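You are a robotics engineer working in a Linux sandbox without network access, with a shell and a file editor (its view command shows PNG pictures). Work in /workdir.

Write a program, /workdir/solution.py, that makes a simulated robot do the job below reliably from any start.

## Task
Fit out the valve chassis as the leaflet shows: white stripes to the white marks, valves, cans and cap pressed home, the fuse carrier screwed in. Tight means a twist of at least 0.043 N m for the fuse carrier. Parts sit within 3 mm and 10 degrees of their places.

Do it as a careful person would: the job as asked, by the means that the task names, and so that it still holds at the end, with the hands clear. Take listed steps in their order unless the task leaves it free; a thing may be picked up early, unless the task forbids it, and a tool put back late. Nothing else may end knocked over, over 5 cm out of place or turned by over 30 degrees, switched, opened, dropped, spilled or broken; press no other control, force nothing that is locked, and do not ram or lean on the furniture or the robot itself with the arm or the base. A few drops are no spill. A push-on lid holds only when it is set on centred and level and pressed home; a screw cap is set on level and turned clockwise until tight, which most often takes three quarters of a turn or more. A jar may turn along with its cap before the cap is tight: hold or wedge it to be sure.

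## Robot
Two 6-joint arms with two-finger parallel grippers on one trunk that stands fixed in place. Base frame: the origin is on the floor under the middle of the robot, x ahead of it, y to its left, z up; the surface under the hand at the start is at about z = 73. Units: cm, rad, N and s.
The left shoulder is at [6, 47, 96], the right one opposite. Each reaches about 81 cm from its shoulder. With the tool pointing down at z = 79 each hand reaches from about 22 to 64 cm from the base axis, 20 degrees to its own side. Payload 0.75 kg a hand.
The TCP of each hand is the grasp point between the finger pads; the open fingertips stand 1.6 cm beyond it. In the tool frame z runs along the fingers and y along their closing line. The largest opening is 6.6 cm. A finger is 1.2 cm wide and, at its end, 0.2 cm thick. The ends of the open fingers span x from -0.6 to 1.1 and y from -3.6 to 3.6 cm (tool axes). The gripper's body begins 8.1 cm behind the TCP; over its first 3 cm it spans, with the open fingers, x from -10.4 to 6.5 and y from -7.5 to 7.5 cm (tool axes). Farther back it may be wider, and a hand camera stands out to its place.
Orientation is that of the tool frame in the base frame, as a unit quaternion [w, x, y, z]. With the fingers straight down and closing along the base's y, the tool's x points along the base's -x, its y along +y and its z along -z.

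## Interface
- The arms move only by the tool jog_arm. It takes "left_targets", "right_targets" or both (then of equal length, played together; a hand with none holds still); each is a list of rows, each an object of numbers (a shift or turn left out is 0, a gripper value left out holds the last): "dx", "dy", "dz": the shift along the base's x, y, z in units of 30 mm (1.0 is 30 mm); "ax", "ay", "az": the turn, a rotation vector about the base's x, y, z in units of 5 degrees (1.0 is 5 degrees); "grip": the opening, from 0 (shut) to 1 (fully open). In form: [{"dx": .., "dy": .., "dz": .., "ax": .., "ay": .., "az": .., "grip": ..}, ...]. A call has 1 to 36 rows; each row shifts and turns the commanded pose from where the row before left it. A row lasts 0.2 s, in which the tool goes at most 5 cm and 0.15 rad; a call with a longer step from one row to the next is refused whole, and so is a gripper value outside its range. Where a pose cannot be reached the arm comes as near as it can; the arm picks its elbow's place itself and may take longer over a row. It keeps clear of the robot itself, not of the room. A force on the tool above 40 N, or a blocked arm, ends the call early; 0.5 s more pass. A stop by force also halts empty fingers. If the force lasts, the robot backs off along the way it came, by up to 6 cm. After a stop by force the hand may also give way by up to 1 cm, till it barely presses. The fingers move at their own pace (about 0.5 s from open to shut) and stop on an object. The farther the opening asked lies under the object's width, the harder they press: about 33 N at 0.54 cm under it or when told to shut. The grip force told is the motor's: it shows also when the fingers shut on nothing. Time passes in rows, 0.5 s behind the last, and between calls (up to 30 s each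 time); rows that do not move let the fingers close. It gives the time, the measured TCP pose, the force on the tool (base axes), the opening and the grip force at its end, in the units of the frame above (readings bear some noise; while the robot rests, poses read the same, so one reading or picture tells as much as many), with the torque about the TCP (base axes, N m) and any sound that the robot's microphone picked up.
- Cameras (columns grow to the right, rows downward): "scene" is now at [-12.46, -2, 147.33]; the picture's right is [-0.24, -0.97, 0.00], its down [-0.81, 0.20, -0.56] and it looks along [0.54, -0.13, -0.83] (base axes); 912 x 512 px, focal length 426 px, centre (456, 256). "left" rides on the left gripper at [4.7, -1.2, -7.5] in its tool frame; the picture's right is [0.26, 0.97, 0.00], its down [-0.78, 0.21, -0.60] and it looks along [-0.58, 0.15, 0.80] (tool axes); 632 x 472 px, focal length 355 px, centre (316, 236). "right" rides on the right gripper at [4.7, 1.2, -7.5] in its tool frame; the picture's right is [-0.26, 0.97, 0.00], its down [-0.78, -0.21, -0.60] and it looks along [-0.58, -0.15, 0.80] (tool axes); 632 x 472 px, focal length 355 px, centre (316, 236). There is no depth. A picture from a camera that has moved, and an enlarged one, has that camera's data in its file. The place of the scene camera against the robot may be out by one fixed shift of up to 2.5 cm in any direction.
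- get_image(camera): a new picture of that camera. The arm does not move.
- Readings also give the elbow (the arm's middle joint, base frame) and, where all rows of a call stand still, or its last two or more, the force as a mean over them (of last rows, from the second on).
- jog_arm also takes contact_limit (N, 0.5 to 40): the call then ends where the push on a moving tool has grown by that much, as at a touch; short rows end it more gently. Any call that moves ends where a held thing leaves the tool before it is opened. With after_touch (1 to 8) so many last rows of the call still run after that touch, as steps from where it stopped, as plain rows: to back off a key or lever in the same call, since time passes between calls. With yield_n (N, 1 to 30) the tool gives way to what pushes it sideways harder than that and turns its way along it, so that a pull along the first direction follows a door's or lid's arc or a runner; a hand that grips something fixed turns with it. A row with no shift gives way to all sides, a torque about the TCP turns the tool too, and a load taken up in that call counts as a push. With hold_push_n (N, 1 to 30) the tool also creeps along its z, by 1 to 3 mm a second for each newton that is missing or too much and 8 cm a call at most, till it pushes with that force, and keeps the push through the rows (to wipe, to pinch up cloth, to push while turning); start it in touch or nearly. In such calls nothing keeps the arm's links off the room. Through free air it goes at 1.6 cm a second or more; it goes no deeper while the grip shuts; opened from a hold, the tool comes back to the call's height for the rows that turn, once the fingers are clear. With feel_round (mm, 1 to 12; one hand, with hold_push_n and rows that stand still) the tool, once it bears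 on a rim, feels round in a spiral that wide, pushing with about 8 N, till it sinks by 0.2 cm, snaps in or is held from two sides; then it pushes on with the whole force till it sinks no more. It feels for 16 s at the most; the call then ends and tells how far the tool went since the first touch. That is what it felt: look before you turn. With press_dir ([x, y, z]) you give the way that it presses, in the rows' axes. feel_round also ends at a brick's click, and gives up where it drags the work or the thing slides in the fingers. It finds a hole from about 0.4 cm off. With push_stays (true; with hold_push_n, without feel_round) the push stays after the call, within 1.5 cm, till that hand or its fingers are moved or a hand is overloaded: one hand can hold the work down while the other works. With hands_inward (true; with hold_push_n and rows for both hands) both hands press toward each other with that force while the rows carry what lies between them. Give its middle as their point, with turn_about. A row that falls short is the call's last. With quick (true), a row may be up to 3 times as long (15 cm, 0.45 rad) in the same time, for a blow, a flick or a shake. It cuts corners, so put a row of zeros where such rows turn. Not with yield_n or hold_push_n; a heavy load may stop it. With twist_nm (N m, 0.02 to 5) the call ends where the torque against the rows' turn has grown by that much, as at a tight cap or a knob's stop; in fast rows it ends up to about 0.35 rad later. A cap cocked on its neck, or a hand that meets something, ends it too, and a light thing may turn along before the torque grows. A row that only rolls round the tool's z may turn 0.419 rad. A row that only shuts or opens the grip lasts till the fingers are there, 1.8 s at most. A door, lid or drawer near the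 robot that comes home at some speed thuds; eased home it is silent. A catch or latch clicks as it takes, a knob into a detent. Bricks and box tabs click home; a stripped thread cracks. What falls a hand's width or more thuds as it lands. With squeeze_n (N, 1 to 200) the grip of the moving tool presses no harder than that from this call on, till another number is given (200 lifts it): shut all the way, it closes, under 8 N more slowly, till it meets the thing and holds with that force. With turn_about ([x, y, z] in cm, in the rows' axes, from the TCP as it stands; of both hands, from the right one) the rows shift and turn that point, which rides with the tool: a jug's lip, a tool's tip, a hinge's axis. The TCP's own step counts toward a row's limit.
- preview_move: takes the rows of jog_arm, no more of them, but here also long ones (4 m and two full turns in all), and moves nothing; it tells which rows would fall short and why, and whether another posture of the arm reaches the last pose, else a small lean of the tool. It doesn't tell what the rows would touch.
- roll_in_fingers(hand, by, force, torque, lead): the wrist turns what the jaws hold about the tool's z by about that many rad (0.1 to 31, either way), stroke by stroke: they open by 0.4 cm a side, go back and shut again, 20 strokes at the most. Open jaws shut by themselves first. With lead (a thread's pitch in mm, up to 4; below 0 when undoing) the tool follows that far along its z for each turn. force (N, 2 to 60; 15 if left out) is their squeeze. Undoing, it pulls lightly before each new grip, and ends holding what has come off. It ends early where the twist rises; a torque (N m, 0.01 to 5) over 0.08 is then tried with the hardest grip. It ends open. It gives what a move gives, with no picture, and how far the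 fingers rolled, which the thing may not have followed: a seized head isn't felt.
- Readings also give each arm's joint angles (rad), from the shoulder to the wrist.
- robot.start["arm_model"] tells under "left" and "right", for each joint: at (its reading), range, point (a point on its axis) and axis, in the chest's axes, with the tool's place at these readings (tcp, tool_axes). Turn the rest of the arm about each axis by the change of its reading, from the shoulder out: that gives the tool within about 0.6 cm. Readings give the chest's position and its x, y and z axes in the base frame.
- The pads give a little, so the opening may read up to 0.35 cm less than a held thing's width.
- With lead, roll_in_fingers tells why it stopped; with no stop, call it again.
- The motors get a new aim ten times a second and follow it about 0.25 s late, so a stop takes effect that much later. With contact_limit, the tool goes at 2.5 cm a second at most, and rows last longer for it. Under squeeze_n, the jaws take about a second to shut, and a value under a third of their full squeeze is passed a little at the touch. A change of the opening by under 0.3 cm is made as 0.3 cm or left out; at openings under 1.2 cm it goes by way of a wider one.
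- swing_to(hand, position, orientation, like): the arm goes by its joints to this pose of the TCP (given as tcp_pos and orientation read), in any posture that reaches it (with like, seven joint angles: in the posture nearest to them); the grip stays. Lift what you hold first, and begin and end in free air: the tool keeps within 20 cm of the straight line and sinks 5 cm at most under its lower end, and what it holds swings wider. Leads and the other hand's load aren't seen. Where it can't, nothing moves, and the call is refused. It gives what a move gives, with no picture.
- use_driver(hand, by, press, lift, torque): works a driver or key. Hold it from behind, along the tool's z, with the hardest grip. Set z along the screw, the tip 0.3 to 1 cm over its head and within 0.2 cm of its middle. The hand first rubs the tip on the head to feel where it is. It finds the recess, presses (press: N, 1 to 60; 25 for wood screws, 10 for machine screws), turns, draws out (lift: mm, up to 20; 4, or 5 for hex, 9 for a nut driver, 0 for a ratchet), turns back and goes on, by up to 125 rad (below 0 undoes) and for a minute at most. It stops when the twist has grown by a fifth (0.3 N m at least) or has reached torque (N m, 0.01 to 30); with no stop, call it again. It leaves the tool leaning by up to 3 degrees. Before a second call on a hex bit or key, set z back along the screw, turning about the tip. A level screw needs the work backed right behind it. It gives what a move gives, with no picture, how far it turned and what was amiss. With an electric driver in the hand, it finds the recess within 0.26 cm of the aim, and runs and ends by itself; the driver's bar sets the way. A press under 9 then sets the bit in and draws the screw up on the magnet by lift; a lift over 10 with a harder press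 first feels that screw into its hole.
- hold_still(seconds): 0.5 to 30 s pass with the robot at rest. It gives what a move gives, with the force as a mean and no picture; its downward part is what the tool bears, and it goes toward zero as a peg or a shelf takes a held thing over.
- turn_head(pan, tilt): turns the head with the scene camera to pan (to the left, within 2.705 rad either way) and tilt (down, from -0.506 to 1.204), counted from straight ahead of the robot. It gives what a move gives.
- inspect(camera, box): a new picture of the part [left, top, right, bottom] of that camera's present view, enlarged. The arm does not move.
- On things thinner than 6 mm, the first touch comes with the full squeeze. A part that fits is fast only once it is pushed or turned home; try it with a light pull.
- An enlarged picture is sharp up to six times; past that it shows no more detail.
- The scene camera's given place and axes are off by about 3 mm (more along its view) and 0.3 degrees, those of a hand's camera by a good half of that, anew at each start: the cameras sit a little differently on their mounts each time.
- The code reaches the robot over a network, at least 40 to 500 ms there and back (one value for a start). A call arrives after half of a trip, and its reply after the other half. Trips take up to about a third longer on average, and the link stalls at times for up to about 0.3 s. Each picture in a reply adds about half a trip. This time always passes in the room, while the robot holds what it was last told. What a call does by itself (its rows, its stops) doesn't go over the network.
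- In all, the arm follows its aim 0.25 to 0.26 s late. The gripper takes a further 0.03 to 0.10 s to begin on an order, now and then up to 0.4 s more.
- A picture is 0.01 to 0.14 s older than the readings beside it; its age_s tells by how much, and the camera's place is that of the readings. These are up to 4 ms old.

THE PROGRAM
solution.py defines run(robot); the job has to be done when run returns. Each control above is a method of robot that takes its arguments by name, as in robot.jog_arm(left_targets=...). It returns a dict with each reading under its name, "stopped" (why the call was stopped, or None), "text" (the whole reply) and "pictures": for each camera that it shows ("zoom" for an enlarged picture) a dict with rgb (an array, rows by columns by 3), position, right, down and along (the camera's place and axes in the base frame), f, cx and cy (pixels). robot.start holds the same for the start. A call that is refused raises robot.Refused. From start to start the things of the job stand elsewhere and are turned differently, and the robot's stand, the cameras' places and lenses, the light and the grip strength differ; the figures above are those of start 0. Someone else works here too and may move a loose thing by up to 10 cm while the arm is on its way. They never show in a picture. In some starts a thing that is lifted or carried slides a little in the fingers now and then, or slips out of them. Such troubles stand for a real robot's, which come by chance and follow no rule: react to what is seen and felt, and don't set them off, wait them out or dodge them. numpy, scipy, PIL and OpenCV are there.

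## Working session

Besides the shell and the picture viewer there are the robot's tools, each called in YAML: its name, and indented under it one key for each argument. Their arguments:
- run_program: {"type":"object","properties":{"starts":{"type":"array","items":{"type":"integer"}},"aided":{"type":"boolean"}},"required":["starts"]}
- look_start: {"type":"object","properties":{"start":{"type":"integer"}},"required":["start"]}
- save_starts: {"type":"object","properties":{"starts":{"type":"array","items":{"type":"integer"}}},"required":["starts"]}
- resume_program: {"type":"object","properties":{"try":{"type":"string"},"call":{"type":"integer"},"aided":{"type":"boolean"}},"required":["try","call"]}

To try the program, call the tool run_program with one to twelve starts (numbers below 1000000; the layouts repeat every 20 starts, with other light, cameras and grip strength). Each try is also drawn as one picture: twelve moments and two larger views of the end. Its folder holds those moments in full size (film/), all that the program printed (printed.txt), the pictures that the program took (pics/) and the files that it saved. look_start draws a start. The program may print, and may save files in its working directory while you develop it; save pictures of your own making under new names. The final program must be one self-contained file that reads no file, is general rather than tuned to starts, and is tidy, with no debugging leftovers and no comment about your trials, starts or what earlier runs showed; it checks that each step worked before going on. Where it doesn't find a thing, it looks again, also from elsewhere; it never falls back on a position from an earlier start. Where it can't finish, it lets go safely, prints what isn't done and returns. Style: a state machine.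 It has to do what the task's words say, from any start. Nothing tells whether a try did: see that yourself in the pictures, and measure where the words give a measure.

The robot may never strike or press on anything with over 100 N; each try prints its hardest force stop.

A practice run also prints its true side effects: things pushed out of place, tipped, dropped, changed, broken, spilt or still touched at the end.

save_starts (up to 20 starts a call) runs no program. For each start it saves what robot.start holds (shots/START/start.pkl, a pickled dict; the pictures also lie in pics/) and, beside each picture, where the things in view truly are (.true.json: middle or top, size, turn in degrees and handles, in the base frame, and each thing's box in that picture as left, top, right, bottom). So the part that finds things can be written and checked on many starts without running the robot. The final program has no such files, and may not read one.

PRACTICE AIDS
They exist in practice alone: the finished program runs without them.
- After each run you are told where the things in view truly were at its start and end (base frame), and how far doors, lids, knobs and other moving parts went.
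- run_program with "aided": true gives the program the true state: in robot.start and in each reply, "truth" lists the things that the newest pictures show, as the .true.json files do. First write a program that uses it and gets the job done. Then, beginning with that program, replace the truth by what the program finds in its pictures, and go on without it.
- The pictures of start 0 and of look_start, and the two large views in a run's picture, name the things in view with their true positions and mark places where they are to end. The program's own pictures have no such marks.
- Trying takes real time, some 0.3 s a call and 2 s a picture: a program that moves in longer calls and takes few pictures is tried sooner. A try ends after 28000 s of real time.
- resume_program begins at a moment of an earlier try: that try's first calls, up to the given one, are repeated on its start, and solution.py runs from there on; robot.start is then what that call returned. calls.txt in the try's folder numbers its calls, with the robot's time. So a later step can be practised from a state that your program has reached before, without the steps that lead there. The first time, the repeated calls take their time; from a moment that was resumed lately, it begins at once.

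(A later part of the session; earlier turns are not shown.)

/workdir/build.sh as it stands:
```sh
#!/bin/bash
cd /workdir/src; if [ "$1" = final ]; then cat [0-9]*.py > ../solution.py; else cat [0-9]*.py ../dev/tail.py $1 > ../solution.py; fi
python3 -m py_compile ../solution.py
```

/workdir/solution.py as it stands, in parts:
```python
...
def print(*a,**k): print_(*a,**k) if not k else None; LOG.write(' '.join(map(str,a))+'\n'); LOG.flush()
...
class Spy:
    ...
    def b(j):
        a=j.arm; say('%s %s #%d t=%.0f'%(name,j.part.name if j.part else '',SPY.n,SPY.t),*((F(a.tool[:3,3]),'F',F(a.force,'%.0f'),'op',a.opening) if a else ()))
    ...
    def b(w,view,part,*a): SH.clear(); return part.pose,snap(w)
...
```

```bash
cd /workdir; cp -r src bak/src_037; ./build.sh final; cat src/00_head.py src/10_geom.py src/60_calib.py; python3 -m pyflakes solution.py 2>&1 | head; awk 'length>120' solution.py | wc -l; python3 - <<'E'
import ast,re,collections
s=open('/workdir/solution.py').read(); t=ast.parse(s)
names=set()
for n in ast.walk(t):
    if isinstance(n,(ast.FunctionDef,ast.ClassDef)): names.add(n.name)
    if isinstance(n,ast.Attribute) and isinstance(n.ctx,ast.Store): names.add(n.attr)
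    if isinstance(n,ast.Name) and isinstance(n.ctx,ast.Store): names.add(n.id)
print('used once:',[n for n in names if len(re.findall(r'\b%s\b'%n,s))<2])
print([c for c in re.findall(r'"([a-z ]+)": \(\d',s) if s.count('"%s"'%c)<2])
print(re.findall(r'(?i).*\b(?:open\(|pickle|debug|trial|truth|earlier run|TODO).*',s))
E
```

```text
"""Fits out the valve chassis: fuse carrier, capacitor, valves, top cap and screening cans.

Lengths are in cm, angles in rad unless a name says degrees, poses are 4 x 4 matrices in the base frame.
"""
import itertools
import math
from dataclasses import dataclass, field

import cv2
import numpy as np
from scipy.optimize import least_squares
from scipy.spatial.transform import Rotation

UP = np.array([0.0, 0.0, 1.0])


class Trouble(Exception):
    """A step has not worked."""


# ---------------------------------------------------------------- geometry

def rot(vector):
    return cv2.Rodrigues(np.asarray(vector, float))[0]


def rot_log(matrix):
    return Rotation.from_matrix(matrix).as_rotvec()


def pose(matrix=None, point=(0, 0, 0)):
    out = np.eye(4)
    if matrix is not None:
        out[:3, :3] = matrix
    out[:3, 3] = point
    return out


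def upright(point, yaw=0.0):
    return pose(rot(UP * yaw), point)


def small_pose(x):
    return pose(rot(x[3:6]), x[:3])


def invert(frame):
    return np.linalg.inv(frame)


def apply(frame, points):
    return np.asarray(points, float) @ frame[:3, :3].T + frame[:3, 3]


def shifted(frame, shift):
    return pose(frame[:3, :3], frame[:3, 3] + shift)


def difference(goal, frame):
    """Shift and rotation vector, in base axes, that take frame to goal."""
    return np.r_[goal[:3, 3] - frame[:3, 3], rot_log(goal[:3, :3] @ frame[:3, :3].T)]


def moved(frame, step):
    return pose(rot(step[3:]) @ frame[:3, :3], frame[:3, 3] + step[:3])


def yaw_of(frame):
    return math.atan2(frame[1, 0] - frame[0, 1], frame[0, 0] + frame[1, 1])


def wrap(angle):
    return (angle + math.pi) % (2 * math.pi) - math.pi


def norm(vector):
    return float(np.linalg.norm(vector))


def tool_pose(point, heading, tilt):
    """The fingers point down, leaning out by tilt towards heading, and close across that heading."""
    return pose(rot(UP * heading) @ rot([0, -tilt, 0]) @ np.diag([-1.0, 1.0, -1.0]), point)


def heading_of(tool):
    return math.atan2(-tool[0, 1], tool[1, 1])


def tilt_of(tool):
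    return math.acos(min(1.0, -tool[2, 2]))


class Chain:
    """Kinematics of one arm."""

    def __init__(self, model, chest):
        self.used = [i for i, axis in enumerate(model["axis"]) if any(axis)]
        axes = np.array(model["axis"], float)[self.used] @ chest[:3, :3].T
        self.axes = axes / np.linalg.norm(axes, axis=1, keepdims=True)
        self.points = apply(chest, np.array(model["point"])[self.used])
        self.at = np.array(model["at"])[self.used]
        self.range = np.array(model["range"])[self.used]
        left, _, right = np.linalg.svd(np.array(model["tool_axes"]).T)
        self.home = chest @ pose(left @ right, model["tcp"])
        self.shoulder = self.points[1]

    def forward(self, q, jacobian=False):
        matrix, shift, axes, points = np.eye(3), np.zeros(3), [], []
        for axis, point, angle in zip(self.axes, self.points, q - self.at):
            axes.append(matrix @ axis)
            points.append(matrix @ point + shift)
            matrix = matrix @ rot(axis * angle)
            shift = points[-1] - matrix @ point
        frame = pose(matrix, shift) @ self.home
        if not jacobian:
            return frame
        return frame, np.hstack([np.cross(axes, frame[:3, 3] - np.array(points)), axes]).T

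    def inverse(self, goal, q):
        """Joint angles near q that reach goal, or None."""
        q = np.array(q, float)
        for _ in range(25):
            frame, jacobian = self.forward(q, True)
            error = difference(goal, frame)
            if np.abs(error).max() < 1e-4:
                return q
            step = np.linalg.lstsq(jacobian, error, rcond=None)[0]
            q += step * min(1.0, 0.4 / np.abs(step).max())
        return None


# ---------------------------------------------------------------- hand cameras and calibration

class Eye:
    """The camera on one hand."""

    def __init__(self, arm):
        self.arm = arm
        self.told_mount = invert(arm.chain.home) @ camera_frame(arm.robot.start["pictures"][arm.side])
        self.error = np.zeros(6)  # of the told mount
        self.sightings = []  # joint readings, chassis as seen from the camera, weight of that

    @property
    def mount(self):
        return self.told_mount @ small_pose(self.error)

    def frame(self, q):
        return self.arm.chain.forward(q + self.arm.offset) @ self.mount

    def view(self, picture):
        """The picture as a View; the camera's told pose also gives the freshest joint readings."""
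        arm = self.arm
        q = arm.chain.inverse(camera_frame(picture) @ invert(self.told_mount), arm.q)
        arm.q = arm.q if q is None else q
        return View(picture, self.frame(arm.q), [apply(arm.tool, finger) for finger in finger_hulls(arm.opening)])

    def look(self):
        return self.view(self.arm.robot.get_image(camera=self.arm.side)["pictures"][self.arm.side])


class Head:
    """The scene camera."""

    def __init__(self, robot):
        self.robot = robot
        self.correction = np.eye(4)  # takes its told pose to the true one
        self.pan = self.whole = None

    def turn(self, pan):
        if pan != self.pan:
            self.robot.turn_head(pan=pan, tilt=0.87)
            self.pan, self.whole = pan, self.robot.get_image(camera="scene")["pictures"]["scene"]

    def view(self, picture):
        return View(picture, self.correction @ camera_frame(picture))

    def zoom(self, middle, half):
        """An enlarged view of a box in the room."""
        whole = self.view(self.whole)
        pixels = whole.project(middle + block("", (-1, 1), (-1, 1), (-1, 1))[1] * half)
        box = np.clip([pixels.min(axis=0), pixels.max(axis=0)], 0, whole.size).astype(int)
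        if np.any(box[1] - box[0] < 8):
            raise Trouble("a place is out of the scene camera's view")
        return self.view(self.robot.inspect(camera="scene", box=box.ravel().tolist())["pictures"]["zoom"])


def calibrate(eyes, chassis):
    """Finds the joints' reading errors, the cameras' mounts and the chassis that explain all sightings.

    Returns the remaining misfit, which is about 1 when all is well.
    """
    start = np.r_[chassis.pose[:3, 3], yaw_of(chassis.pose)]

    def adopt(x):
        chassis.pose = upright(x[:3], x[3])
        for eye, values in zip(eyes, x[4:].reshape(-1, 12)):
            eye.arm.offset, eye.error = values[:6], values[6:]

    def misfit(x):
        adopt(x)
        out = [(x[:4] - [*start[:2], TABLE + PLATE, start[3]]) / [2.0, 2.0, 0.1, 0.05]]
        for eye in eyes:
            out += [eye.arm.offset / 0.04, eye.error / [0.15, 0.15, 0.2, 0.003, 0.003, 0.003]]
            for q, seen, weight in eye.sightings:
                gap = invert(eye.frame(q) @ seen) @ chassis.pose
                out.append(weight @ np.r_[gap[:3, 3], rot_log(gap[:3, :3])])
        return np.concatenate(out)

    guess = np.concatenate([start] + [np.r_[eye.arm.offset, eye.error] for eye in eyes])
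    gaps = misfit(least_squares(misfit, guess, x_scale="jac", loss="soft_l1", f_scale=2.0).x)
    return math.sqrt(np.mean(gaps ** 2))


def sight_chassis(eye, view, chassis, things, doubt):
    """Measures the chassis in a hand camera's view, in which it may be off by doubt rad. True if it was found."""
    believed = chassis.pose
    search(view, [chassis], things, view.frame, np.array([0, 0, 8, 1, 1, 0.6]) * doubt, 6.0)
    search(view, [chassis], things, view.frame, [0, 0, 1.0, 0.03, 0.03, 0.04], 3.0)
    share, spread = fit([view], [chassis], things, chassis.pose, [1, 1, 1, 0.1, 0.1, 0.1], (8, 8, 6, 4, 3, 2, 2))
    seen, chassis.pose = invert(view.frame) @ chassis.pose, believed
    if share < 0.5:
        return False
    spread = spread + np.diag(np.square([0.025, 0.025, 0.025, 0.0012, 0.0012, 0.0012]))
    eye.sightings.append((eye.arm.q, seen, np.linalg.cholesky(np.linalg.inv(spread)).T))
    return True


def viewpoint(arm, target, heading, tilt, distance, lowest):
    """A tool pose from which target shows in the part of the hand camera's picture that the fingers leave free."""
    while True:
        tool = tool_pose(target, heading, tilt)
        tool = shifted(tool, -tool[:3, :3] @ (np.array([-0.33, 0, 0.944]) * distance + [4.7, 0, -7.5]))
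        tool[2, 3] = max(tool[2, 3], lowest)
        if spare_reach(arm, tool) > 1.2 or tilt > 0.8:
            return tool
        tilt, distance = tilt + 0.05, distance - 0.3


python3.13: No module named pyflakes
0
used once: []
[]
['    trials = np.stack(np.meshgrid(*grid), axis=-1).reshape(-1, 6)', '    for batch in np.array_split(trials, 1 + len(trials) // 1000):', '    carry(group, pivot @ small_pose(trials[scores.argmax()]) @ invert(pivot))']
```

run_program:
  starts: [176,177,178,179,180,181,182,183,184,185,186,187]

```text
start 176: the program ran to its end; ended at 980 s after 549 calls; force stops 0; side effects: none; picture: runs/038_start176/film.png
truly, at the start (base frame, cm): fuse carrier middle [54.9, -26.8, 75.3], turned 65.0 degrees; black valve middle [61.8, 15.1, 79.2], turned -108.0 degrees; green valve middle [58.9, 21.2, 78.4], turned -48.0 degrees; plug-in capacitor middle [60.8, -29.6, 78.3], turned -80.0 degrees; white top cap middle [38.4, 31.6, 73.8], turned 53.0 degrees; red valve middle [48.8, 15.7, 77.6], turned -68.0 degrees; red valve middle [52.3, 21.5, 77.6], turned -133.0 degrees; red valve middle [55.3, 15.4, 77.6], turned -83.0 degrees; screening can middle [46.3, -29.3, 77.7], turned 65.0 degrees; screening can middle [52.3, -32.2, 77.7], turned 65.0 degrees; screening can middle [58.4, -35.1, 77.7], turned 65.0 degrees; brown valve middle [49.0, -24.0, 78.1], turned -145.0 degrees; valve chassis middle [52.3, -3.0, 76.7], turned -90.0 degrees; valve stand middle [55.4, 18.4, 74.2], turned -93.0 degrees; small valve stand middle [53.6, -29.5, 74.2], turned -115.0 degrees
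truly, at the end (base frame, cm): fuse carrier middle [52.1, -9.6, 78.2], turned 24.0 degrees; black valve middle [56.5, 6.8, 81.8], turned -90.0 degrees; green valve middle [56.5, 0.6, 80.9], turned -90.0 degrees; plug-in capacitor middle [56.5, -5.6, 80.8], turned -90.0 degrees; white top cap middle [56.5, 6.8, 87.1], turned 70.0 degrees; red valve middle [48.3, -5.6, 80.1], turned -91.0 degrees; red valve middle [48.3, 0.6, 80.1], turned -90.0 degrees; red valve middle [48.3, 6.8, 80.1], turned -90.0 degrees; screening can middle [48.3, 6.8, 80.3], turned 120.0 degrees; screening can middle [48.3, 0.6, 80.3], turned 119.0 degrees; screening can middle [48.3, -5.6, 80.3], turned 92.0 degrees; brown valve middle [48.3, -12.2, 80.6], turned -89.0 degrees; scrap tray middle [51.8, 49.0, 74.2], turned -90.0 degrees; new winding middle [47.8, 61.0, 74.7], turned 90.0 degrees; small valve stand middle [53.7, -29.5, 74.2], turned -116.0 degrees; burnt winding middle [57.8, 61.0, 74.7], turned 90.0 degrees
Setback: the right arm was stopped: stopped in row 4 (right hand): the held thing left the tool; the commanded pose is now the measured one.
The chassis is fitted out.

start 177: the program ran to its end; ended at 1180 s after 662 calls; force stops 0; side effects: none; picture: runs/038_start177/film.png
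truly, at the start (base frame, cm): fuse carrier middle [59.8, -26.5, 75.3], turned 105.0 degrees; black valve middle [64.5, 18.1, 79.2], turned -102.0 degrees; green valve middle [60.9, 23.9, 78.4], turned -42.0 degrees; plug-in capacitor middle [66.1, -24.8, 78.3], turned -40.0 degrees; white top cap middle [39.9, 20.9, 73.8], turned 95.0 degrees; red valve middle [51.5, 17.3, 77.6], turned -62.0 degrees; red valve middle [54.3, 23.5, 77.6], turned -127.0 degrees; red valve middle [58.0, 17.7, 77.6], turned -77.0 degrees; screening can middle [54.9, -34.0, 77.7], turned 105.0 degrees; screening can middle [61.4, -32.3, 77.7], turned 105.0 degrees; screening can middle [67.9, -30.6, 77.7], turned 105.0 degrees; brown valve middle [53.6, -28.2, 78.1], turned -105.0 degrees; small valve stand middle [60.6, -29.4, 74.2], turned -75.0 degrees; valve chassis middle [52.3, -3.0, 76.7], turned -90.0 degrees; valve stand middle [57.8, 20.7, 74.2], turned -87.0 degrees
truly, at the end (base frame, cm): fuse carrier middle [52.1, -9.6, 78.2], turned 5.0 degrees; black valve middle [56.5, 6.8, 81.8], turned -90.0 degrees; green valve middle [56.5, 0.6, 80.9], turned -89.0 degrees; plug-in capacitor middle [56.5, -5.6, 80.8], turned -90.0 degrees; white top cap middle [56.5, 6.8, 87.1], turned 93.0 degrees; red valve middle [48.3, -5.6, 80.1], turned -90.0 degrees; red valve middle [48.3, 0.6, 80.1], turned -90.0 degrees; red valve middle [48.3, 6.8, 80.1], turned -90.0 degrees; screening can middle [48.3, 6.8, 80.3], turned 128.0 degrees; screening can middle [48.3, 0.6, 80.3], turned 161.0 degrees; screening can middle [48.3, -5.6, 80.3], turned 133.0 degrees; brown valve middle [48.3, -12.2, 80.6], turned -90.0 degrees; scrap tray middle [51.8, 49.0, 74.2], turned -90.0 degrees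; new winding middle [47.8, 61.0, 74.7], turned 90.0 degrees; small valve stand middle [60.6, -29.4, 74.2], turned -75.0 degrees; burnt winding middle [57.8, 61.0, 74.7], turned 90.0 degrees
The chassis is fitted out.

start 178: the program ran to its end; ended at 1009 s after 566 calls; force stops 0; side effects: none; picture: runs/038_start178/film.png
truly, at the start (base frame, cm): fuse carrier middle [59.6, -21.6, 75.3], turned 97.0 degrees; black valve middle [55.4, 17.7, 79.2], turned -98.0 degrees; green valve middle [51.5, 23.3, 78.4], turned -38.0 degrees; plug-in capacitor middle [66.0, -20.8, 78.3], turned -48.0 degrees; white top cap middle [54.5, 29.9, 73.8], turned 122.0 degrees; red valve middle [42.5, 16.2, 77.6], turned -58.0 degrees; red valve middle [45.0, 22.6, 77.6], turned -123.0 degrees; red valve middle [48.9, 17.0, 77.6], turned -73.0 degrees; screening can middle [53.7, -28.4, 77.7], turned 97.0 degrees; screening can middle [60.3, -27.6, 77.7], turned 97.0 degrees; screening can middle [67.0, -26.8, 77.7], turned 97.0 degrees; brown valve middle [53.1, -22.4, 78.1], turned -113.0 degrees; valve stand middle [48.6, 20.0, 74.2], turned -83.0 degrees; valve chassis middle [52.3, -3.0, 76.7], turned -90.0 degrees; small valve stand middle [59.9, -24.6, 74.2], turned -83.0 degrees
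truly, at the end (base frame, cm): fuse carrier middle [52.1, -9.6, 78.2], turned 24.0 degrees; black valve middle [56.5, 6.8, 81.8], turned -90.0 degrees; green valve middle [56.5, 0.6, 80.9], turned -90.0 degrees; plug-in capacitor middle [56.5, -5.6, 80.8], turned -90.0 degrees; white top cap middle [56.5, 6.8, 87.1], turned 103.0 degrees; red valve middle [48.3, -5.6, 80.1], turned -91.0 degrees; red valve middle [48.3, 0.6, 80.1], turned -90.0 degrees; red valve middle [48.3, 6.8, 80.1], turned -89.0 degrees; screening can middle [48.3, 6.8, 80.3], turned 116.0 degrees; screening can middle [48.3, 0.6, 80.3], turned 150.0 degrees; screening can middle [48.3, -5.6, 80.3], turned 118.0 degrees; brown valve middle [48.3, -12.2, 80.6], turned -90.0 degrees; scrap tray middle [51.8, 49.0, 74.2], turned -90.0 degrees; new winding middle [47.8, 61.0, 74.7], turned 90.0 degrees; valve stand middle [48.6, 19.9, 74.2], turned -83.0 degrees; burnt winding middle [57.8, 61.0, 74.7], turned 90.0 degrees
The chassis is fitted out.

start 179: the program ran to its end; ended at 1131 s after 559 calls; force stops 0; side effects: none; picture: runs/038_start179/film.png
truly, at the start (base frame, cm): fuse carrier middle [51.8, -26.2, 75.3], turned 70.0 degrees; black valve middle [68.3, 16.6, 79.2], turned -107.0 degrees; green valve middle [65.3, 22.7, 78.4], turned -47.0 degrees; plug-in capacitor middle [57.9, -28.4, 78.3], turned -75.0 degrees; white top cap middle [44.2, 33.3, 73.8], turned 117.0 degrees; red valve middle [55.3, 17.1, 77.6], turned -67.0 degrees; red valve middle [58.7, 23.0, 77.6], turned -132.0 degrees; red valve middle [61.8, 16.9, 77.6], turned -82.0 degrees; screening can middle [43.4, -29.5, 77.7], turned 70.0 degrees; screening can middle [49.7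, -31.8, 77.7], turned 70.0 degrees; screening can middle [56.0, -34.1, 77.7], turned 70.0 degrees; brown valve middle [45.7, -23.9, 78.1], turned -140.0 degrees; new winding middle [47.8, 61.0, 74.7], turned 90.0 degrees; transformer frame middle [50.8, 78.0, 78.3], turned -90.0 degrees; burnt winding middle [57.8, 61.0, 74.7], turned 90.0 degrees; scrap tray middle [51.8, 49.0, 74.2], turned -90.0 degrees
truly, at the end (base frame, cm): fuse carrier middle [52.2, -9.6, 78.2], turned -100.0 degrees; black valve middle [56.6, 6.8, 81.8], turned -90.0 degrees; green valve middle [56.6, 0.6, 80.9], turned -90.0 degrees; plug-in capacitor middle [56.6, -5.6, 80.8], turned -90.0 degrees; white top cap middle [56.6, 6.8, 87.1], turned 115.0 degrees; red valve middle [48.4, -5.6, 80.1], turned -91.0 degrees; red valve middle [48.4, 0.6, 80.1], turned -90.0 degrees; red valve middle [48.4, 6.8, 80.1], turned -91.0 degrees; screening can middle [48.4, 6.8, 80.3], turned 125.0 degrees; screening can middle [48.4, 0.6, 80.3], turned 120.0 degrees; screening can middle [48.4, -5.6, 80.3], turned 99.0 degrees; brown valve middle [48.3, -12.2, 80.6], turned -89.0 degrees; scrap tray middle [51.8, 49.0, 74.2], turned -90.0 degrees; small valve stand middle [50.9, -28.9, 74.2], turned -111.0 degrees; new winding middle [47.8, 61.0, 74.7], turned 90.0 degrees; valve stand middle [61.7, 19.9, 74.2], turned -92.0 degrees
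The chassis is fitted out.

start 180: the program ran to its end; ended at 1043 s after 565 calls; force stops 0; side effects: none; picture: runs/038_start180/film.png
truly, at the start (base frame, cm): fuse carrier middle [57.3, -25.7, 75.3], turned 57.0 degrees; black valve middle [64.6, 18.2, 79.2], turned -103.0 degrees; green valve middle [61.2, 24.1, 78.4], turned -43.0 degrees; plug-in capacitor middle [62.7, -29.3, 78.3], turned -88.0 degrees; white top cap middle [61.3, 30.1, 73.8], turned 121.0 degrees; red valve middle [51.6, 17.8, 77.6], turned -63.0 degrees; red valve middle [54.6, 23.9, 77.6], turned -128.0 degrees; red valve middle [58.1, 18.0, 77.6], turned -78.0 degrees; screening can middle [48.4, -27.1, 77.7], turned 57.0 degrees; screening can middle [54.0, -30.7, 77.7], turned 57.0 degrees; screening can middle [59.6, -34.4, 77.7], turned 57.0 degrees; brown valve middle [51.8, -22.2, 78.1], turned -153.0 degrees; new winding middle [47.8, 61.0, 74.7], turned 90.0 degrees; transformer frame middle [50.8, 78.0, 78.3], turned -90.0 degrees; burnt winding middle [57.8, 61.0, 74.7], turned 90.0 degrees; scrap tray middle [51.8, 49.0, 74.2], turned -90.0 degrees
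truly, at the end (base frame, cm): fuse carrier middle [52.1, -9.6, 78.2], turned 31.0 degrees; black valve middle [56.5, 6.8, 81.8], turned -89.0 degrees; green valve middle [56.5, 0.6, 80.9], turned -89.0 degrees; plug-in capacitor middle [56.5, -5.6, 80.8], turned -89.0 degrees; white top cap middle [56.5, 6.8, 87.1], turned 119.0 degrees; red valve middle [48.3, -5.6, 80.1], turned -90.0 degrees; red valve middle [48.3, 0.6, 80.1], turned -90.0 degrees; red valve middle [48.3, 6.8, 80.1], turned -90.0 degrees; screening can middle [48.3, 6.8, 80.3], turned 109.0 degrees; screening can middle [48.3, 0.6, 80.3], turned 114.0 degrees; screening can middle [48.3, -5.6, 80.3], turned 88.0 degrees; brown valve middle [48.3, -12.2, 80.6], turned -89.0 degrees; scrap tray middle [51.8, 49.0, 74.2], turned -90.0 degrees; new winding middle [47.8, 61.0, 74.7], turned 90.0 degrees; small valve stand middle [55.7, -28.3, 74.2], turned -123.0 degrees; valve stand middle [58.0, 20.9, 74.2], turned -88.0 degrees
The chassis is fitted out.

start 181: the program ran to its end; ended at 953 s after 566 calls; force stops 0; side effects: none; picture: runs/038_start181/film.png
truly, at the start (base frame, cm): fuse carrier middle [53.9, -25.8, 75.3], turned 98.0 degrees; black valve middle [55.9, 16.0, 79.2], turned -106.0 degrees; green valve middle [52.7, 22.1, 78.4], turned -46.0 degrees; plug-in capacitor middle [60.3, -24.9, 78.3], turned -47.0 degrees; white top cap middle [52.3, 29.8, 73.8], turned 100.0 degrees; red valve middle [42.9, 16.1, 77.6], turned -66.0 degrees; red valve middle [46.1, 22.1, 77.6], turned -131.0 degrees; red valve middle [49.4, 16.1, 77.6], turned -81.0 degrees; screening can middle [48.0, -32.6, 77.7], turned 98.0 degrees; screening can middle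 [54.6, -31.7, 77.7], turned 98.0 degrees; screening can middle [61.3, -30.9, 77.7], turned 98.0 degrees; brown valve middle [47.4, -26.6, 78.1], turned -112.0 degrees; small valve stand middle [54.2, -28.8, 74.2], turned -82.0 degrees; valve chassis middle [52.3, -3.0, 76.7], turned -90.0 degrees; valve stand middle [49.4, 19.1, 74.2], turned -91.0 degrees
truly, at the end (base frame, cm): fuse carrier middle [52.1, -9.6, 78.2], turned -19.0 degrees; black valve middle [56.5, 6.8, 81.8], turned -90.0 degrees; green valve middle [56.5, 0.6, 80.9], turned -90.0 degrees; plug-in capacitor middle [56.5, -5.6, 80.8], turned -91.0 degrees; white top cap middle [56.5, 6.8, 87.1], turned 83.0 degrees; red valve middle [48.3, -5.6, 80.1], turned -91.0 degrees; red valve middle [48.3, 0.6, 80.1], turned -90.0 degrees; red valve middle [48.3, 6.8, 80.1], turned -90.0 degrees; screening can middle [48.3, 6.8, 80.3], turned 118.0 degrees; screening can middle [48.3, 0.6, 80.3], turned 152.0 degrees; screening can middle [48.3, -5.6, 80.3], turned 119.0 degrees; brown valve middle [48.2, -12.2, 80.6], turned -90.0 degrees; scrap tray middle [51.8, 49.0, 74.2], turned -90.0 degrees; new winding middle [47.8, 61.0, 74.7], turned 90.0 degrees; small valve stand middle [54.2, -28.8, 74.2], turned -82.0 degrees; valve stand middle [49.4, 19.1, 74.2], turned -91.0 degrees
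The chassis is fitted out.

start 182: the program ran to its end; ended at 957 s after 582 calls; force stops 0; side effects: none; picture: runs/038_start182/film.png
truly, at the start (base frame, cm): fuse carrier middle [50.5, -23.6, 75.3], turned 89.0 degrees; black valve middle [57.2, 15.6, 79.2], turned -110.0 degrees; green valve middle [54.5, 21.9, 78.4], turned -50.0 degrees; plug-in capacitor middle [57.0, -23.7, 78.3], turned -56.0 degrees; white top cap middle [53.2, 29.3, 73.8], turned 117.0 degrees; red valve middle [44.2, 16.7, 77.6], turned -70.0 degrees; red valve middle [47.9, 22.4, 77.6], turned -135.0 degrees; red valve middle [50.7, 16.2, 77.6], turned -85.0 degrees; screening can middle [43.7, -29.5, 77.7], turned 89.0 degrees; screening can middle [50.4, -29.6, 77.7], turned 89.0 degrees; screening can middle [57.1, -29.7, 77.7], turned 89.0 degrees; brown valve middle [44.0, -23.5, 78.1], turned -121.0 degrees; small valve stand middle [50.4, -26.6, 74.2], turned -91.0 degrees; valve chassis middle [52.3, -3.0, 76.7], turned -90.0 degrees; valve stand middle [50.9, 19.1, 74.2], turned -95.0 degrees
truly, at the end (base frame, cm): fuse carrier middle [52.1, -9.6, 78.2], turned -12.0 degrees; black valve middle [56.5, 6.7, 81.8], turned -90.0 degrees; green valve middle [56.5, 0.5, 80.9], turned -91.0 degrees; plug-in capacitor middle [56.5, -5.7, 80.8], turned -90.0 degrees; white top cap middle [56.5, 6.7, 87.1], turned 99.0 degrees; red valve middle [48.3, -5.6, 80.1], turned -90.0 degrees; red valve middle [48.3, 0.6, 80.1], turned -90.0 degrees; red valve middle [48.3, 6.8, 80.1], turned -90.0 degrees; screening can middle [48.3, 6.8, 80.3], turned 93.0 degrees; screening can middle [48.3, 0.6, 80.3], turned 141.0 degrees; screening can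 middle [48.3, -5.6, 80.3], turned 117.0 degrees; brown valve middle [48.2, -12.2, 80.6], turned -90.0 degrees; scrap tray middle [51.8, 49.0, 74.2], turned -90.0 degrees; new winding middle [47.8, 61.0, 74.7], turned 90.0 degrees; small valve stand middle [50.4, -26.6, 74.2], turned -91.0 degrees; valve stand middle [50.9, 19.1, 74.2], turned -95.0 degrees
The chassis is fitted out.

start 183: the program ran to its end; ended at 1030 s after 553 calls; force stops 0; side effects: none; picture: runs/038_start183/film.png
truly, at the start (base frame, cm): fuse carrier middle [50.9, -25.4, 75.3], turned 67.0 degrees; black valve middle [63.9, 15.6, 79.2], turned -101.0 degrees; green valve middle [60.3, 21.4, 78.4], turned -41.0 degrees; plug-in capacitor middle [56.9, -27.9, 78.3], turned -78.0 degrees; white top cap middle [60.6, 30.9, 73.8], turned 109.0 degrees; red valve middle [50.9, 14.8, 77.6], turned -61.0 degrees; red valve middle [53.7, 21.0, 77.6], turned -126.0 degrees; red valve middle [57.4, 15.2, 77.6], turned -76.0 degrees; screening can middle [42.4, -28.3, 77.7], turned 67.0 degrees; screening can middle [48.6, -30.9, 77.7], turned 67.0 degrees; screening can middle [54.8, -33.5, 77.7], turned 67.0 degrees; brown valve middle [44.9, -22.9, 78.1], turned -143.0 degrees; small valve stand middle [49.7, -28.1, 74.2], turned -113.0 degrees; valve chassis middle [52.3, -3.0, 76.7], turned -90.0 degrees; valve stand middle [57.2, 18.2, 74.2], turned -86.0 degrees
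truly, at the end (base frame, cm): fuse carrier middle [52.0, -9.6, 78.2], turned 30.0 degrees; black valve middle [56.5, 6.8, 81.8], turned -91.0 degrees; green valve middle [56.5, 0.6, 80.9], turned -92.0 degrees; plug-in capacitor middle [56.5, -5.6, 80.8], turned -90.0 degrees; white top cap middle [56.5, 6.8, 87.1], turned 87.0 degrees; red valve middle [48.3, -5.6, 80.1], turned -90.0 degrees; red valve middle [48.3, 0.6, 80.1], turned -91.0 degrees; red valve middle [48.3, 6.8, 80.1], turned -90.0 degrees; screening can middle [48.3, 6.8, 80.3], turned 121.0 degrees; screening can middle [48.3, 0.6, 80.3], turned 117.0 degrees; screening can middle [48.3, -5.6, 80.3], turned 88.0 degrees; brown valve middle [48.2, -12.2, 80.6], turned -90.0 degrees; scrap tray middle [51.8, 49.0, 74.2], turned -90.0 degrees; small valve stand middle [49.8, -28.1, 74.2], turned -113.0 degrees; new winding middle [47.8, 61.0, 74.7], turned 90.0 degrees; valve stand middle [57.1, 18.3, 74.2], turned -86.0 degrees
The chassis is fitted out.

start 184: the program ran to its end; ended at 900 s after 532 calls; force stops 0; side effects: none; picture: runs/038_start184/film.png
truly, at the start (base frame, cm): fuse carrier middle [44.0, -25.4, 75.3], turned 60.0 degrees; black valve middle [60.9, 15.2, 79.2], turned -111.0 degrees; green valve middle [58.3, 21.5, 78.4], turned -51.0 degrees; plug-in capacitor middle [49.6, -28.7, 78.3], turned -85.0 degrees; white top cap middle [41.1, 23.5, 73.8], turned 101.0 degrees; red valve middle [48.0, 16.5, 77.6], turned -71.0 degrees; red valve middle [51.8, 22.2, 77.6], turned -136.0 degrees; red valve middle [54.5, 15.9, 77.6], turned -86.0 degrees; screening can middle [35.2, -27.3, 77.7], turned 60.0 degrees; screening can middle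 [41.0, -30.6, 77.7], turned 60.0 degrees; screening can middle [46.8, -34.0, 77.7], turned 60.0 degrees; brown valve middle [38.4, -22.2, 78.1], turned -150.0 degrees; small valve stand middle [42.5, -28.0, 74.2], turned -120.0 degrees; new winding middle [47.8, 61.0, 74.7], turned 90.0 degrees; transformer frame middle [50.8, 78.0, 78.3], turned -90.0 degrees; burnt winding middle [57.8, 61.0, 74.7], turned 90.0 degrees
truly, at the end (base frame, cm): fuse carrier middle [52.1, -9.6, 78.2], turned 29.0 degrees; black valve middle [56.5, 6.8, 81.8], turned -90.0 degrees; green valve middle [56.5, 0.6, 80.9], turned -91.0 degrees; plug-in capacitor middle [56.5, -5.6, 80.8], turned -89.0 degrees; white top cap middle [56.5, 6.8, 87.1], turned 97.0 degrees; red valve middle [48.3, -5.6, 80.1], turned -90.0 degrees; red valve middle [48.3, 0.6, 80.1], turned -90.0 degrees; red valve middle [48.3, 6.8, 80.1], turned -90.0 degrees; screening can middle [48.3, 6.8, 80.3], turned 104.0 degrees; screening can middle [48.3, 0.6, 80.3], turned 127.0 degrees; screening can middle [48.3, -5.6, 80.3], turned 88.0 degrees; brown valve middle [48.3, -12.2, 80.6], turned -90.0 degrees; small valve stand middle [42.6, -28.0, 74.2], turned -120.0 degrees; scrap tray middle [51.8, 49.0, 74.2], turned -90.0 degrees; new winding middle [47.8, 61.0, 74.7], turned 90.0 degrees; valve stand middle [54.8, 18.8, 74.2], turned -96.0 degrees
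The chassis is fitted out.

start 185: the program ran to its end; ended at 1136 s after 550 calls; force stops 0; side effects: none; picture: runs/038_start185/film.png
truly, at the start (base frame, cm): fuse carrier middle [47.7, -22.8, 75.3], turned 89.0 degrees; black valve middle [49.9, 18.0, 79.2], turned -101.0 degrees; green valve middle [46.3, 23.8, 78.4], turned -41.0 degrees; plug-in capacitor middle [54.2, -22.9, 78.3], turned -56.0 degrees; white top cap middle [47.7, 32.2, 73.8], turned 59.0 degrees; red valve middle [36.9, 17.2, 77.6], turned -61.0 degrees; red valve middle [39.7, 23.4, 77.6], turned -126.0 degrees; red valve middle [43.4, 17.6, 77.6], turned -76.0 degrees; screening can middle [41.0, -28.8, 77.7], turned 89.0 degrees; screening can middle [47.7, -28.8, 77.7], turned 89.0 degrees; screening can middle [54.4, -28.9, 77.7], turned 89.0 degrees; brown valve middle [41.2, -22.8, 78.1], turned -121.0 degrees; valve chassis middle [52.3, -3.0, 76.7], turned -90.0 degrees; valve stand middle [43.2, 20.6, 74.2], turned -86.0 degrees; small valve stand middle [47.7, -25.8, 74.2], turned -91.0 degrees; leaflet middle [73.3, -6.4, 86.3], turned -87.0 degrees
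truly, at the end (base frame, cm): fuse carrier middle [52.1, -9.6, 78.2], turned 9.0 degrees; black valve middle [56.5, 6.8, 81.8], turned -89.0 degrees; green valve middle [56.5, 0.6, 80.9], turned -89.0 degrees; plug-in capacitor middle [56.5, -5.6, 80.8], turned -90.0 degrees; white top cap middle [56.5, 6.8, 87.1], turned 40.0 degrees; red valve middle [48.3, -5.6, 80.1], turned -90.0 degrees; red valve middle [48.3, 0.6, 80.1], turned -89.0 degrees; red valve middle [48.3, 6.8, 80.1], turned -89.0 degrees; screening can middle [48.3, 6.8, 80.3], turned 103.0 degrees; screening can middle [48.3, 0.6, 80.3], turned 147.0 degrees; screening can middle [48.3, -5.6, 80.3], turned 117.0 degrees; brown valve middle [48.4, -12.2, 80.6], turned -89.0 degrees; scrap tray middle [51.8, 49.0, 74.2], turned -90.0 degrees; small valve stand middle [47.8, -25.8, 74.2], turned -91.0 degrees; new winding middle [47.8, 61.0, 74.7], turned 90.0 degrees; valve stand middle [43.3, 20.6, 74.2], turned -86.0 degrees
The chassis is fitted out.

start 186: the program ran to its end; ended at 959 s after 545 calls; force stops 0; side effects: none; picture: runs/038_start186/film.png
truly, at the start (base frame, cm): fuse carrier middle [57.1, -23.7, 75.3], turned 105.0 degrees; black valve middle [50.5, 17.3, 79.2], turned -111.0 degrees; green valve middle [47.9, 23.6, 78.4], turned -51.0 degrees; plug-in capacitor middle [63.3, -22.0, 78.3], turned -40.0 degrees; white top cap middle [50.8, 32.8, 73.8], turned 90.0 degrees; red valve middle [37.6, 18.6, 77.6], turned -71.0 degrees; red valve middle [41.4, 24.2, 77.6], turned -136.0 degrees; red valve middle [44.0, 17.9, 77.6], turned -86.0 degrees; screening can middle [52.2, -31.3, 77.7], turned 105.0 degrees; screening can middle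 [58.7, -29.5, 77.7], turned 105.0 degrees; screening can middle [65.1, -27.7, 77.7], turned 105.0 degrees; brown valve middle [50.8, -25.4, 78.1], turned -105.0 degrees; small valve stand middle [57.9, -26.6, 74.2], turned -75.0 degrees; valve stand middle [44.3, 20.9, 74.2], turned -96.0 degrees; valve chassis middle [52.3, -3.0, 76.7], turned -90.0 degrees
truly, at the end (base frame, cm): fuse carrier middle [52.1, -9.6, 78.2], turned -168.0 degrees; black valve middle [56.5, 6.8, 81.8], turned -89.0 degrees; green valve middle [56.5, 0.6, 80.9], turned -90.0 degrees; plug-in capacitor middle [56.5, -5.6, 80.8], turned -86.0 degrees; white top cap middle [56.5, 6.8, 87.1], turned 69.0 degrees; red valve middle [48.3, -5.6, 80.1], turned -90.0 degrees; red valve middle [48.3, 0.6, 80.1], turned -90.0 degrees; red valve middle [48.3, 6.8, 80.1], turned -91.0 degrees; screening can middle [48.3, 6.8, 80.3], turned 134.0 degrees; screening can middle [48.3, 0.6, 80.3], turned 175.0 degrees; screening can middle [48.3, -5.6, 80.3], turned 126.0 degrees; brown valve middle [48.3, -12.2, 80.6], turned -90.0 degrees; scrap tray middle [51.8, 49.0, 74.2], turned -90.0 degrees; new winding middle [47.8, 61.0, 74.7], turned 90.0 degrees; valve stand middle [44.6, 20.8, 74.2], turned -96.0 degrees; small valve stand middle [57.9, -26.6, 74.2], turned -75.0 degrees
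Setback: the right arm was stopped: stopped in row 26 (right hand): the held thing left the tool; the commanded pose is now the measured one.
The chassis is fitted out.

start 187: the program ran to its end; ended at 936 s after 545 calls; force stops 0; side effects: none; picture: runs/038_start187/film.png
truly, at the start (base frame, cm): fuse carrier middle [50.3, -25.9, 75.3], turned 75.0 degrees; black valve middle [57.4, 17.1, 79.2], turned -98.0 degrees; green valve middle [53.5, 22.6, 78.4], turned -38.0 degrees; plug-in capacitor middle [56.6, -27.6, 78.3], turned -70.0 degrees; white top cap middle [57.6, 33.9, 73.8], turned 115.0 degrees; red valve middle [44.5, 15.4, 77.6], turned -58.0 degrees; red valve middle [46.9, 21.8, 77.6], turned -123.0 degrees; red valve middle [51.0, 16.3, 77.6], turned -73.0 degrees; screening can middle [42.3, -30.0, 77.7], turned 75.0 degrees; screening can middle [48.8, -31.7, 77.7], turned 75.0 degrees; screening can middle [55.3, -33.4, 77.7], turned 75.0 degrees; brown valve middle [44.0, -24.3, 78.1], turned -135.0 degrees; valve chassis middle [52.3, -3.0, 76.7], turned -90.0 degrees; small valve stand middle [49.6, -28.8, 74.2], turned -105.0 degrees; valve stand middle [50.6, 19.2, 74.2], turned -83.0 degrees; leaflet middle [76.6, 5.3, 86.3], turned -93.0 degrees
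truly, at the end (base frame, cm): fuse carrier middle [52.1, -9.6, 78.2], turned 51.0 degrees; black valve middle [56.5, 6.8, 81.8], turned -90.0 degrees; green valve middle [56.5, 0.6, 80.9], turned -90.0 degrees; plug-in capacitor middle [56.5, -5.6, 80.8], turned -90.0 degrees; white top cap middle [56.5, 6.8, 87.1], turned 90.0 degrees; red valve middle [48.3, -5.6, 80.1], turned -90.0 degrees; red valve middle [48.3, 0.6, 80.1], turned -91.0 degrees; red valve middle [48.3, 6.8, 80.1], turned -93.0 degrees; screening can middle [48.3, 6.8, 80.3], turned 133.0 degrees; screening can middle [48.3, 0.6, 80.3], turned 124.0 degrees; screening can middle [48.3, -5.6, 80.3], turned 105.0 degrees; brown valve middle [48.3, -12.2, 80.6], turned -89.0 degrees; scrap tray middle [51.8, 49.0, 74.2], turned -90.0 degrees; small valve stand middle [49.6, -28.8, 74.2], turned -105.0 degrees; new winding middle [47.8, 61.0, 74.7], turned 90.0 degrees; valve stand middle [50.6, 19.3, 74.2], turned -83.0 degrees
Setback: the right arm was stopped: stopped in row 5 (right hand): the held thing left the tool; the commanded pose is now the measured one.
The chassis is fitted out.
```

```bash
cd /workdir; for s in 176 186 187; do echo == $s; cat runs/038_start$s/printed.txt; grep -n -v "jog_arm$" runs/038_start$s/calls.txt | awk '{printf "%s %s %s | ", $1,$2,$4} END{print ""}' | sed -E 's/[0-9]+://g; s/get_image/img/g' | cut -c150-1700; done; ls runs/038_start176 runs/038_start176/film
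```

```text
== 176
Setback: the right arm was stopped: stopped in row 4 (right hand): the held thing left the tool; the commanded pose is now the measured one.
The chassis is fitted out.
7 35.2 img | 19 39.6 img | 21 45.7 swing_to | 23 50.8 img | 25 57.4 img | 27 60.9 img | 29 64.8 img | 31 68.2 img | 33 72.7 img | 35 77.2 img | 37 83.8 swing_to | 38 84.0 inspect | 40 93.1 img | 48 108.4 img | 54 121.5 swing_to | 55 121.7 inspect | 56 125.6 inspect | 57 125.9 inspect | 59 131.4 img | 96 216.0 swing_to | 98 220.2 img | 106 236.0 img | 108 238.7 img | 129 274.5 swing_to | 131 279.4 img | 133 282.0 img | 141 298.7 img | 162 332.8 img | 170 347.0 img | 191 382.3 img | 199 398.9 img | 215 425.1 img | 217 428.4 img | 225 443.6 img | 248 482.4 img | 256 498.2 img | 278 533.2 img | 280 537.1 img | 288 551.6 img | 310 589.1 swing_to | 312 593.0 img | 321 611.5 img | 377 700.7 img | 386 719.1 img | 444 812.2 img | 452 828.8 img | 506 914.6 img | 508 918.2 img | 516 933.7 img | 518 936.1 img | 540 973.2 swing_to | 541 973.4 inspect | 542 977.5 inspect | 543 977.8 inspect | 544 978.1 inspect | 545 978.4 inspect | 546 978.8 inspect | 547 979.1 inspect | 548 979.4 inspect | 549 979.7 inspect | 
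== 186
Setback: the right arm was stopped: stopped in row 26 (right hand): the held thing left the tool; the commanded pose is now the measured one.
The chassis is fitted out.
7 34.7 img | 19 38.9 img | 21 44.8 swing_to | 23 49.8 img | 25 57.0 img | 27 60.3 img | 29 64.2 img | 31 67.3 img | 33 71.8 img | 35 76.3 img | 37 83.0 swing_to | 38 83.2 inspect | 40 92.6 img | 55 125.0 swing_to | 56 125.1 inspect | 57 129.0 inspect | 58 129.2 inspect | 60 134.3 img | 91 208.9 swing_to | 93 213.0 img | 95 219.2 img | 103 235.8 img | 123 268.9 swing_to | 125 273.0 img | 127 275.8 img | 138 297.7 img | 161 333.3 img | 170 349.7 img | 190 382.6 img | 198 398.4 img | 219 432.1 img | 221 434.8 img | 229 449.9 img | 252 487.1 img | 261 504.1 img | 283 538.7 img | 285 542.5 img | 294 558.7 img | 319 598.9 swing_to | 321 603.5 img | 329 619.9 img | 384 704.7 img | 394 725.1 img | 444 803.0 img | 452 819.2 img | 504 899.6 img | 506 902.9 img | 514 917.2 img | 536 953.0 swing_to | 537 953.1 inspect | 538 957.2 inspect | 539 957.5 inspect | 540 957.7 inspect | 541 958.0 inspect | 542 958.2 inspect | 543 958.4 inspect | 544 958.7 inspect | 545 958.9 inspect | 
== 187
Setback: the right arm was stopped: stopped in row 5 (right hand): the held thing left the tool; the commanded pose is now the measured one.
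The chassis is fitted out.
7 33.9 img | 19 38.1 img | 21 44.1 swing_to | 23 49.0 img | 25 55.5 img | 27 58.9 img | 29 62.7 img | 31 66.0 img | 33 70.5 img | 35 74.8 img | 37 81.1 swing_to | 38 81.2 inspect | 40 90.2 img | 48 104.8 img | 54 117.8 swing_to | 55 117.9 inspect | 56 121.8 inspect | 57 122.0 inspect | 59 127.2 img | 99 213.2 swing_to | 101 217.2 img | 109 232.2 img | 129 265.6 swing_to | 131 269.8 img | 133 272.2 img | 144 293.7 img | 168 329.7 img | 176 343.9 img | 197 377.3 img | 206 394.8 img | 222 420.3 img | 224 423.3 img | 235 443.0 img | 257 476.6 img | 265 491.8 img | 287 526.3 img | 289 530.0 img | 297 543.8 img | 319 579.3 swing_to | 321 583.0 img | 329 599.8 img | 347 629.4 img | 397 705.2 img | 406 723.4 img | 452 794.0 img | 460 810.1 img | 507 881.3 img | 509 884.5 img | 517 899.1 img | 536 930.2 swing_to | 537 930.3 inspect | 538 934.4 inspect | 539 934.6 inspect | 540 934.8 inspect | 541 934.9 inspect | 542 935.1 inspect | 543 935.3 inspect | 544 935.5 inspect | 545 935.7 inspect | 
runs/038_start176:
calls.txt
film
film.png
pics
printed.txt
solution.py

runs/038_start176/film:
00_0s.png
01_35s.png
02_65s.png
03_116s.png
04_175s.png
05_249s.png
06_315s.png
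07_435s.png
08_600s.png
09_779s.png
10_865s.png
11_980s.png
```

View /workdir/runs/038_start176/film.png

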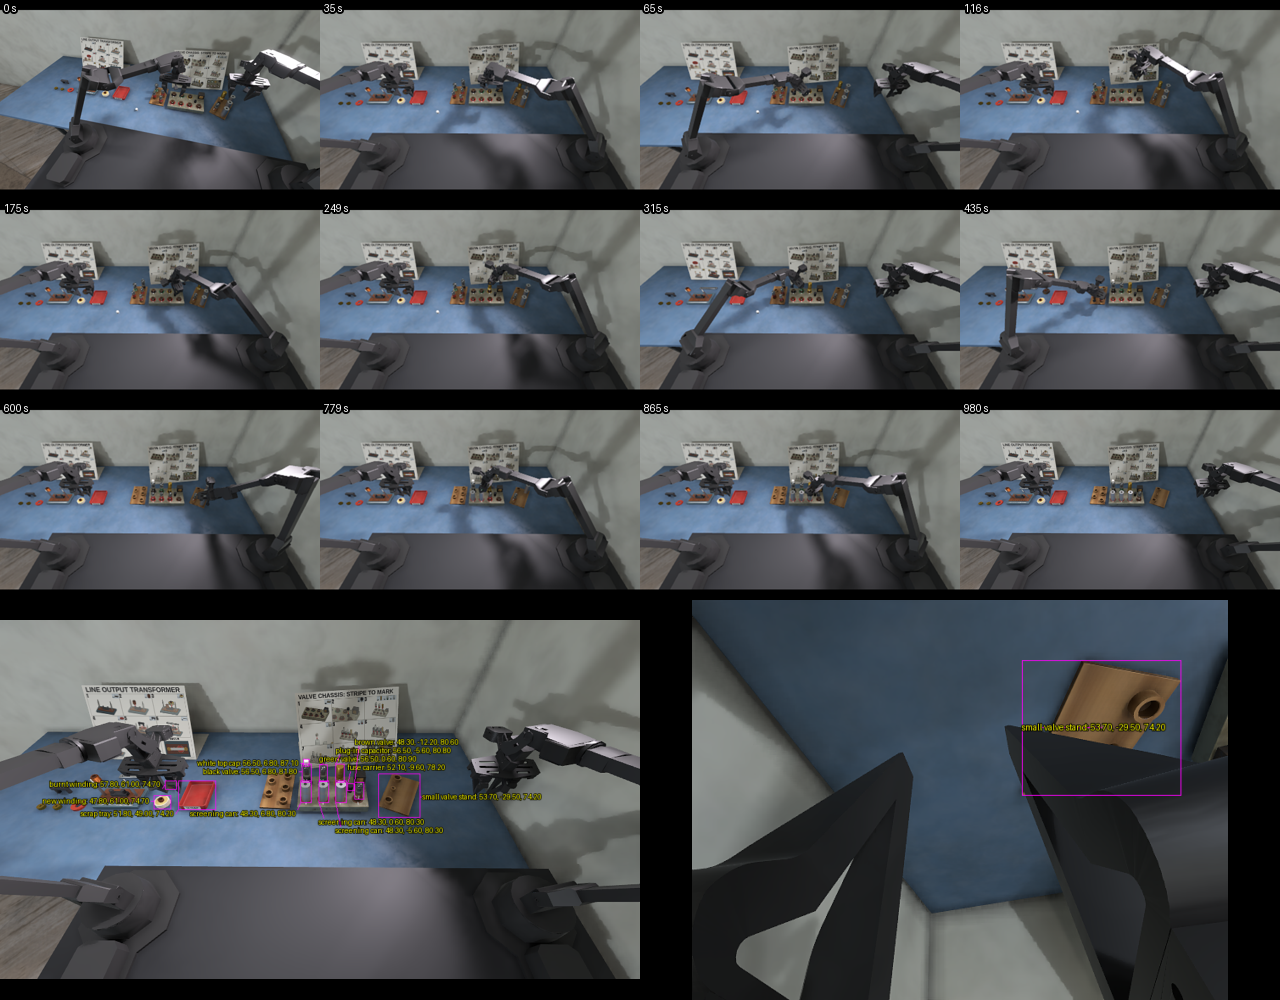

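```bash
cd /workdir; for s in 176 186 187; do ls runs/038_start$s/pics | grep png | sed -n 18,30p | tr '\n' ' '; echo; sed -n 40,60p runs/038_start$s/calls.txt | awk '{printf "%s %s %s | ", $1,$2,$4} END{print ""}'; done; sed -n 40,60p runs/038_start185/calls.txt | awk '{printf "%s %s %s | ", $1,$2,$4} END{print ""}'
```

```text
043_left.png 045_left.png 049_zoom.png 052_right.png 062_right.png 070_zoom.png 071_zoom.png 073_zoom.png 075_right.png 123_right.png 132_right.png 134_right.png 160_left.png 
40 93.1 get_image | 41 95.6 jog_arm | 42 97.9 jog_arm | 43 99.8 jog_arm | 44 100.9 jog_arm | 45 101.8 jog_arm | 46 104.3 jog_arm | 47 108.2 jog_arm | 48 108.4 get_image | 49 109.8 jog_arm | 50 111.1 jog_arm | 51 112.2 jog_arm | 52 115.9 jog_arm | 53 120.6 jog_arm | 54 121.5 swing_to | 55 121.7 inspect | 56 125.6 inspect | 57 125.9 inspect | 58 131.2 jog_arm | 59 131.4 get_image | 60 135.4 jog_arm | 
042_left.png 044_left.png 048_zoom.png 051_right.png 071_zoom.png 072_zoom.png 073_zoom.png 076_right.png 116_right.png 119_right.png 128_right.png 153_left.png 155_left.png 
40 92.6 get_image | 41 95.0 jog_arm | 42 97.3 jog_arm | 43 99.1 jog_arm | 44 100.8 jog_arm | 45 102.4 jog_arm | 46 104.0 jog_arm | 47 105.0 jog_arm | 48 105.9 jog_arm | 49 108.3 jog_arm | 50 114.0 jog_arm | 51 115.2 jog_arm | 52 116.2 jog_arm | 53 119.7 jog_arm | 54 124.1 jog_arm | 55 125.0 swing_to | 56 125.1 inspect | 57 129.0 inspect | 58 129.2 inspect | 59 134.2 jog_arm | 60 134.3 get_image | 
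042_left.png 044_left.png 048_zoom.png 051_right.png 061_right.png 069_zoom.png 070_zoom.png 072_zoom.png 074_right.png 125_right.png 134_right.png 158_left.png 160_left.png 
40 90.2 get_image | 41 92.6 jog_arm | 42 95.0 jog_arm | 43 97.0 jog_arm | 44 98.0 jog_arm | 45 98.8 jog_arm | 46 101.2 jog_arm | 47 104.7 jog_arm | 48 104.8 get_image | 49 106.5 jog_arm | 50 107.7 jog_arm | 51 108.7 jog_arm | 52 112.3 jog_arm | 53 117.0 jog_arm | 54 117.8 swing_to | 55 117.9 inspect | 56 121.8 inspect | 57 122.0 inspect | 58 127.1 jog_arm | 59 127.2 get_image | 60 131.3 jog_arm | 
40 105.9 get_image | 41 108.7 jog_arm | 42 111.3 jog_arm | 43 113.4 jog_arm | 44 114.7 jog_arm | 45 115.9 jog_arm | 46 118.8 jog_arm | 47 122.8 jog_arm | 48 123.2 get_image | 49 125.7 jog_arm | 50 127.7 jog_arm | 51 129.6 jog_arm | 52 131.5 jog_arm | 53 133.4 jog_arm | 54 135.2 jog_arm | 55 136.9 jog_arm | 56 138.6 jog_arm | 57 140.3 jog_arm | 58 142.0 jog_arm | 59 143.8 jog_arm | 60 145.7 jog_arm | 
```

```bash
cd /workdir/runs; python3 -c "
import cv2,numpy as np
L=[('176','052_right'),('176','062_right'),('176','075_right'),('187','051_right'),('187','061_right'),('187','074_right'),('186','051_right'),('186','072_zoom'),('186','076_right')]
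I=[]
for s,k in L:
    i=cv2.imread(f'038_start{s}/pics/{k}.png')
    i=cv2.resize(i[0:300,150:500],(560,480),interpolation=cv2.INTER_CUBIC) if 'right' in k else cv2.resize(i,(560,480))
    cv2.putText(i,s+' '+k,(10,470),0,.8,(0,255,255),2); I.append(i)
cv2.imwrite('/tmp/m.png',np.vstack([np.hstack(I[i:i+3]) for i in (0,3,6)]))"
```

```text
(no output)
```

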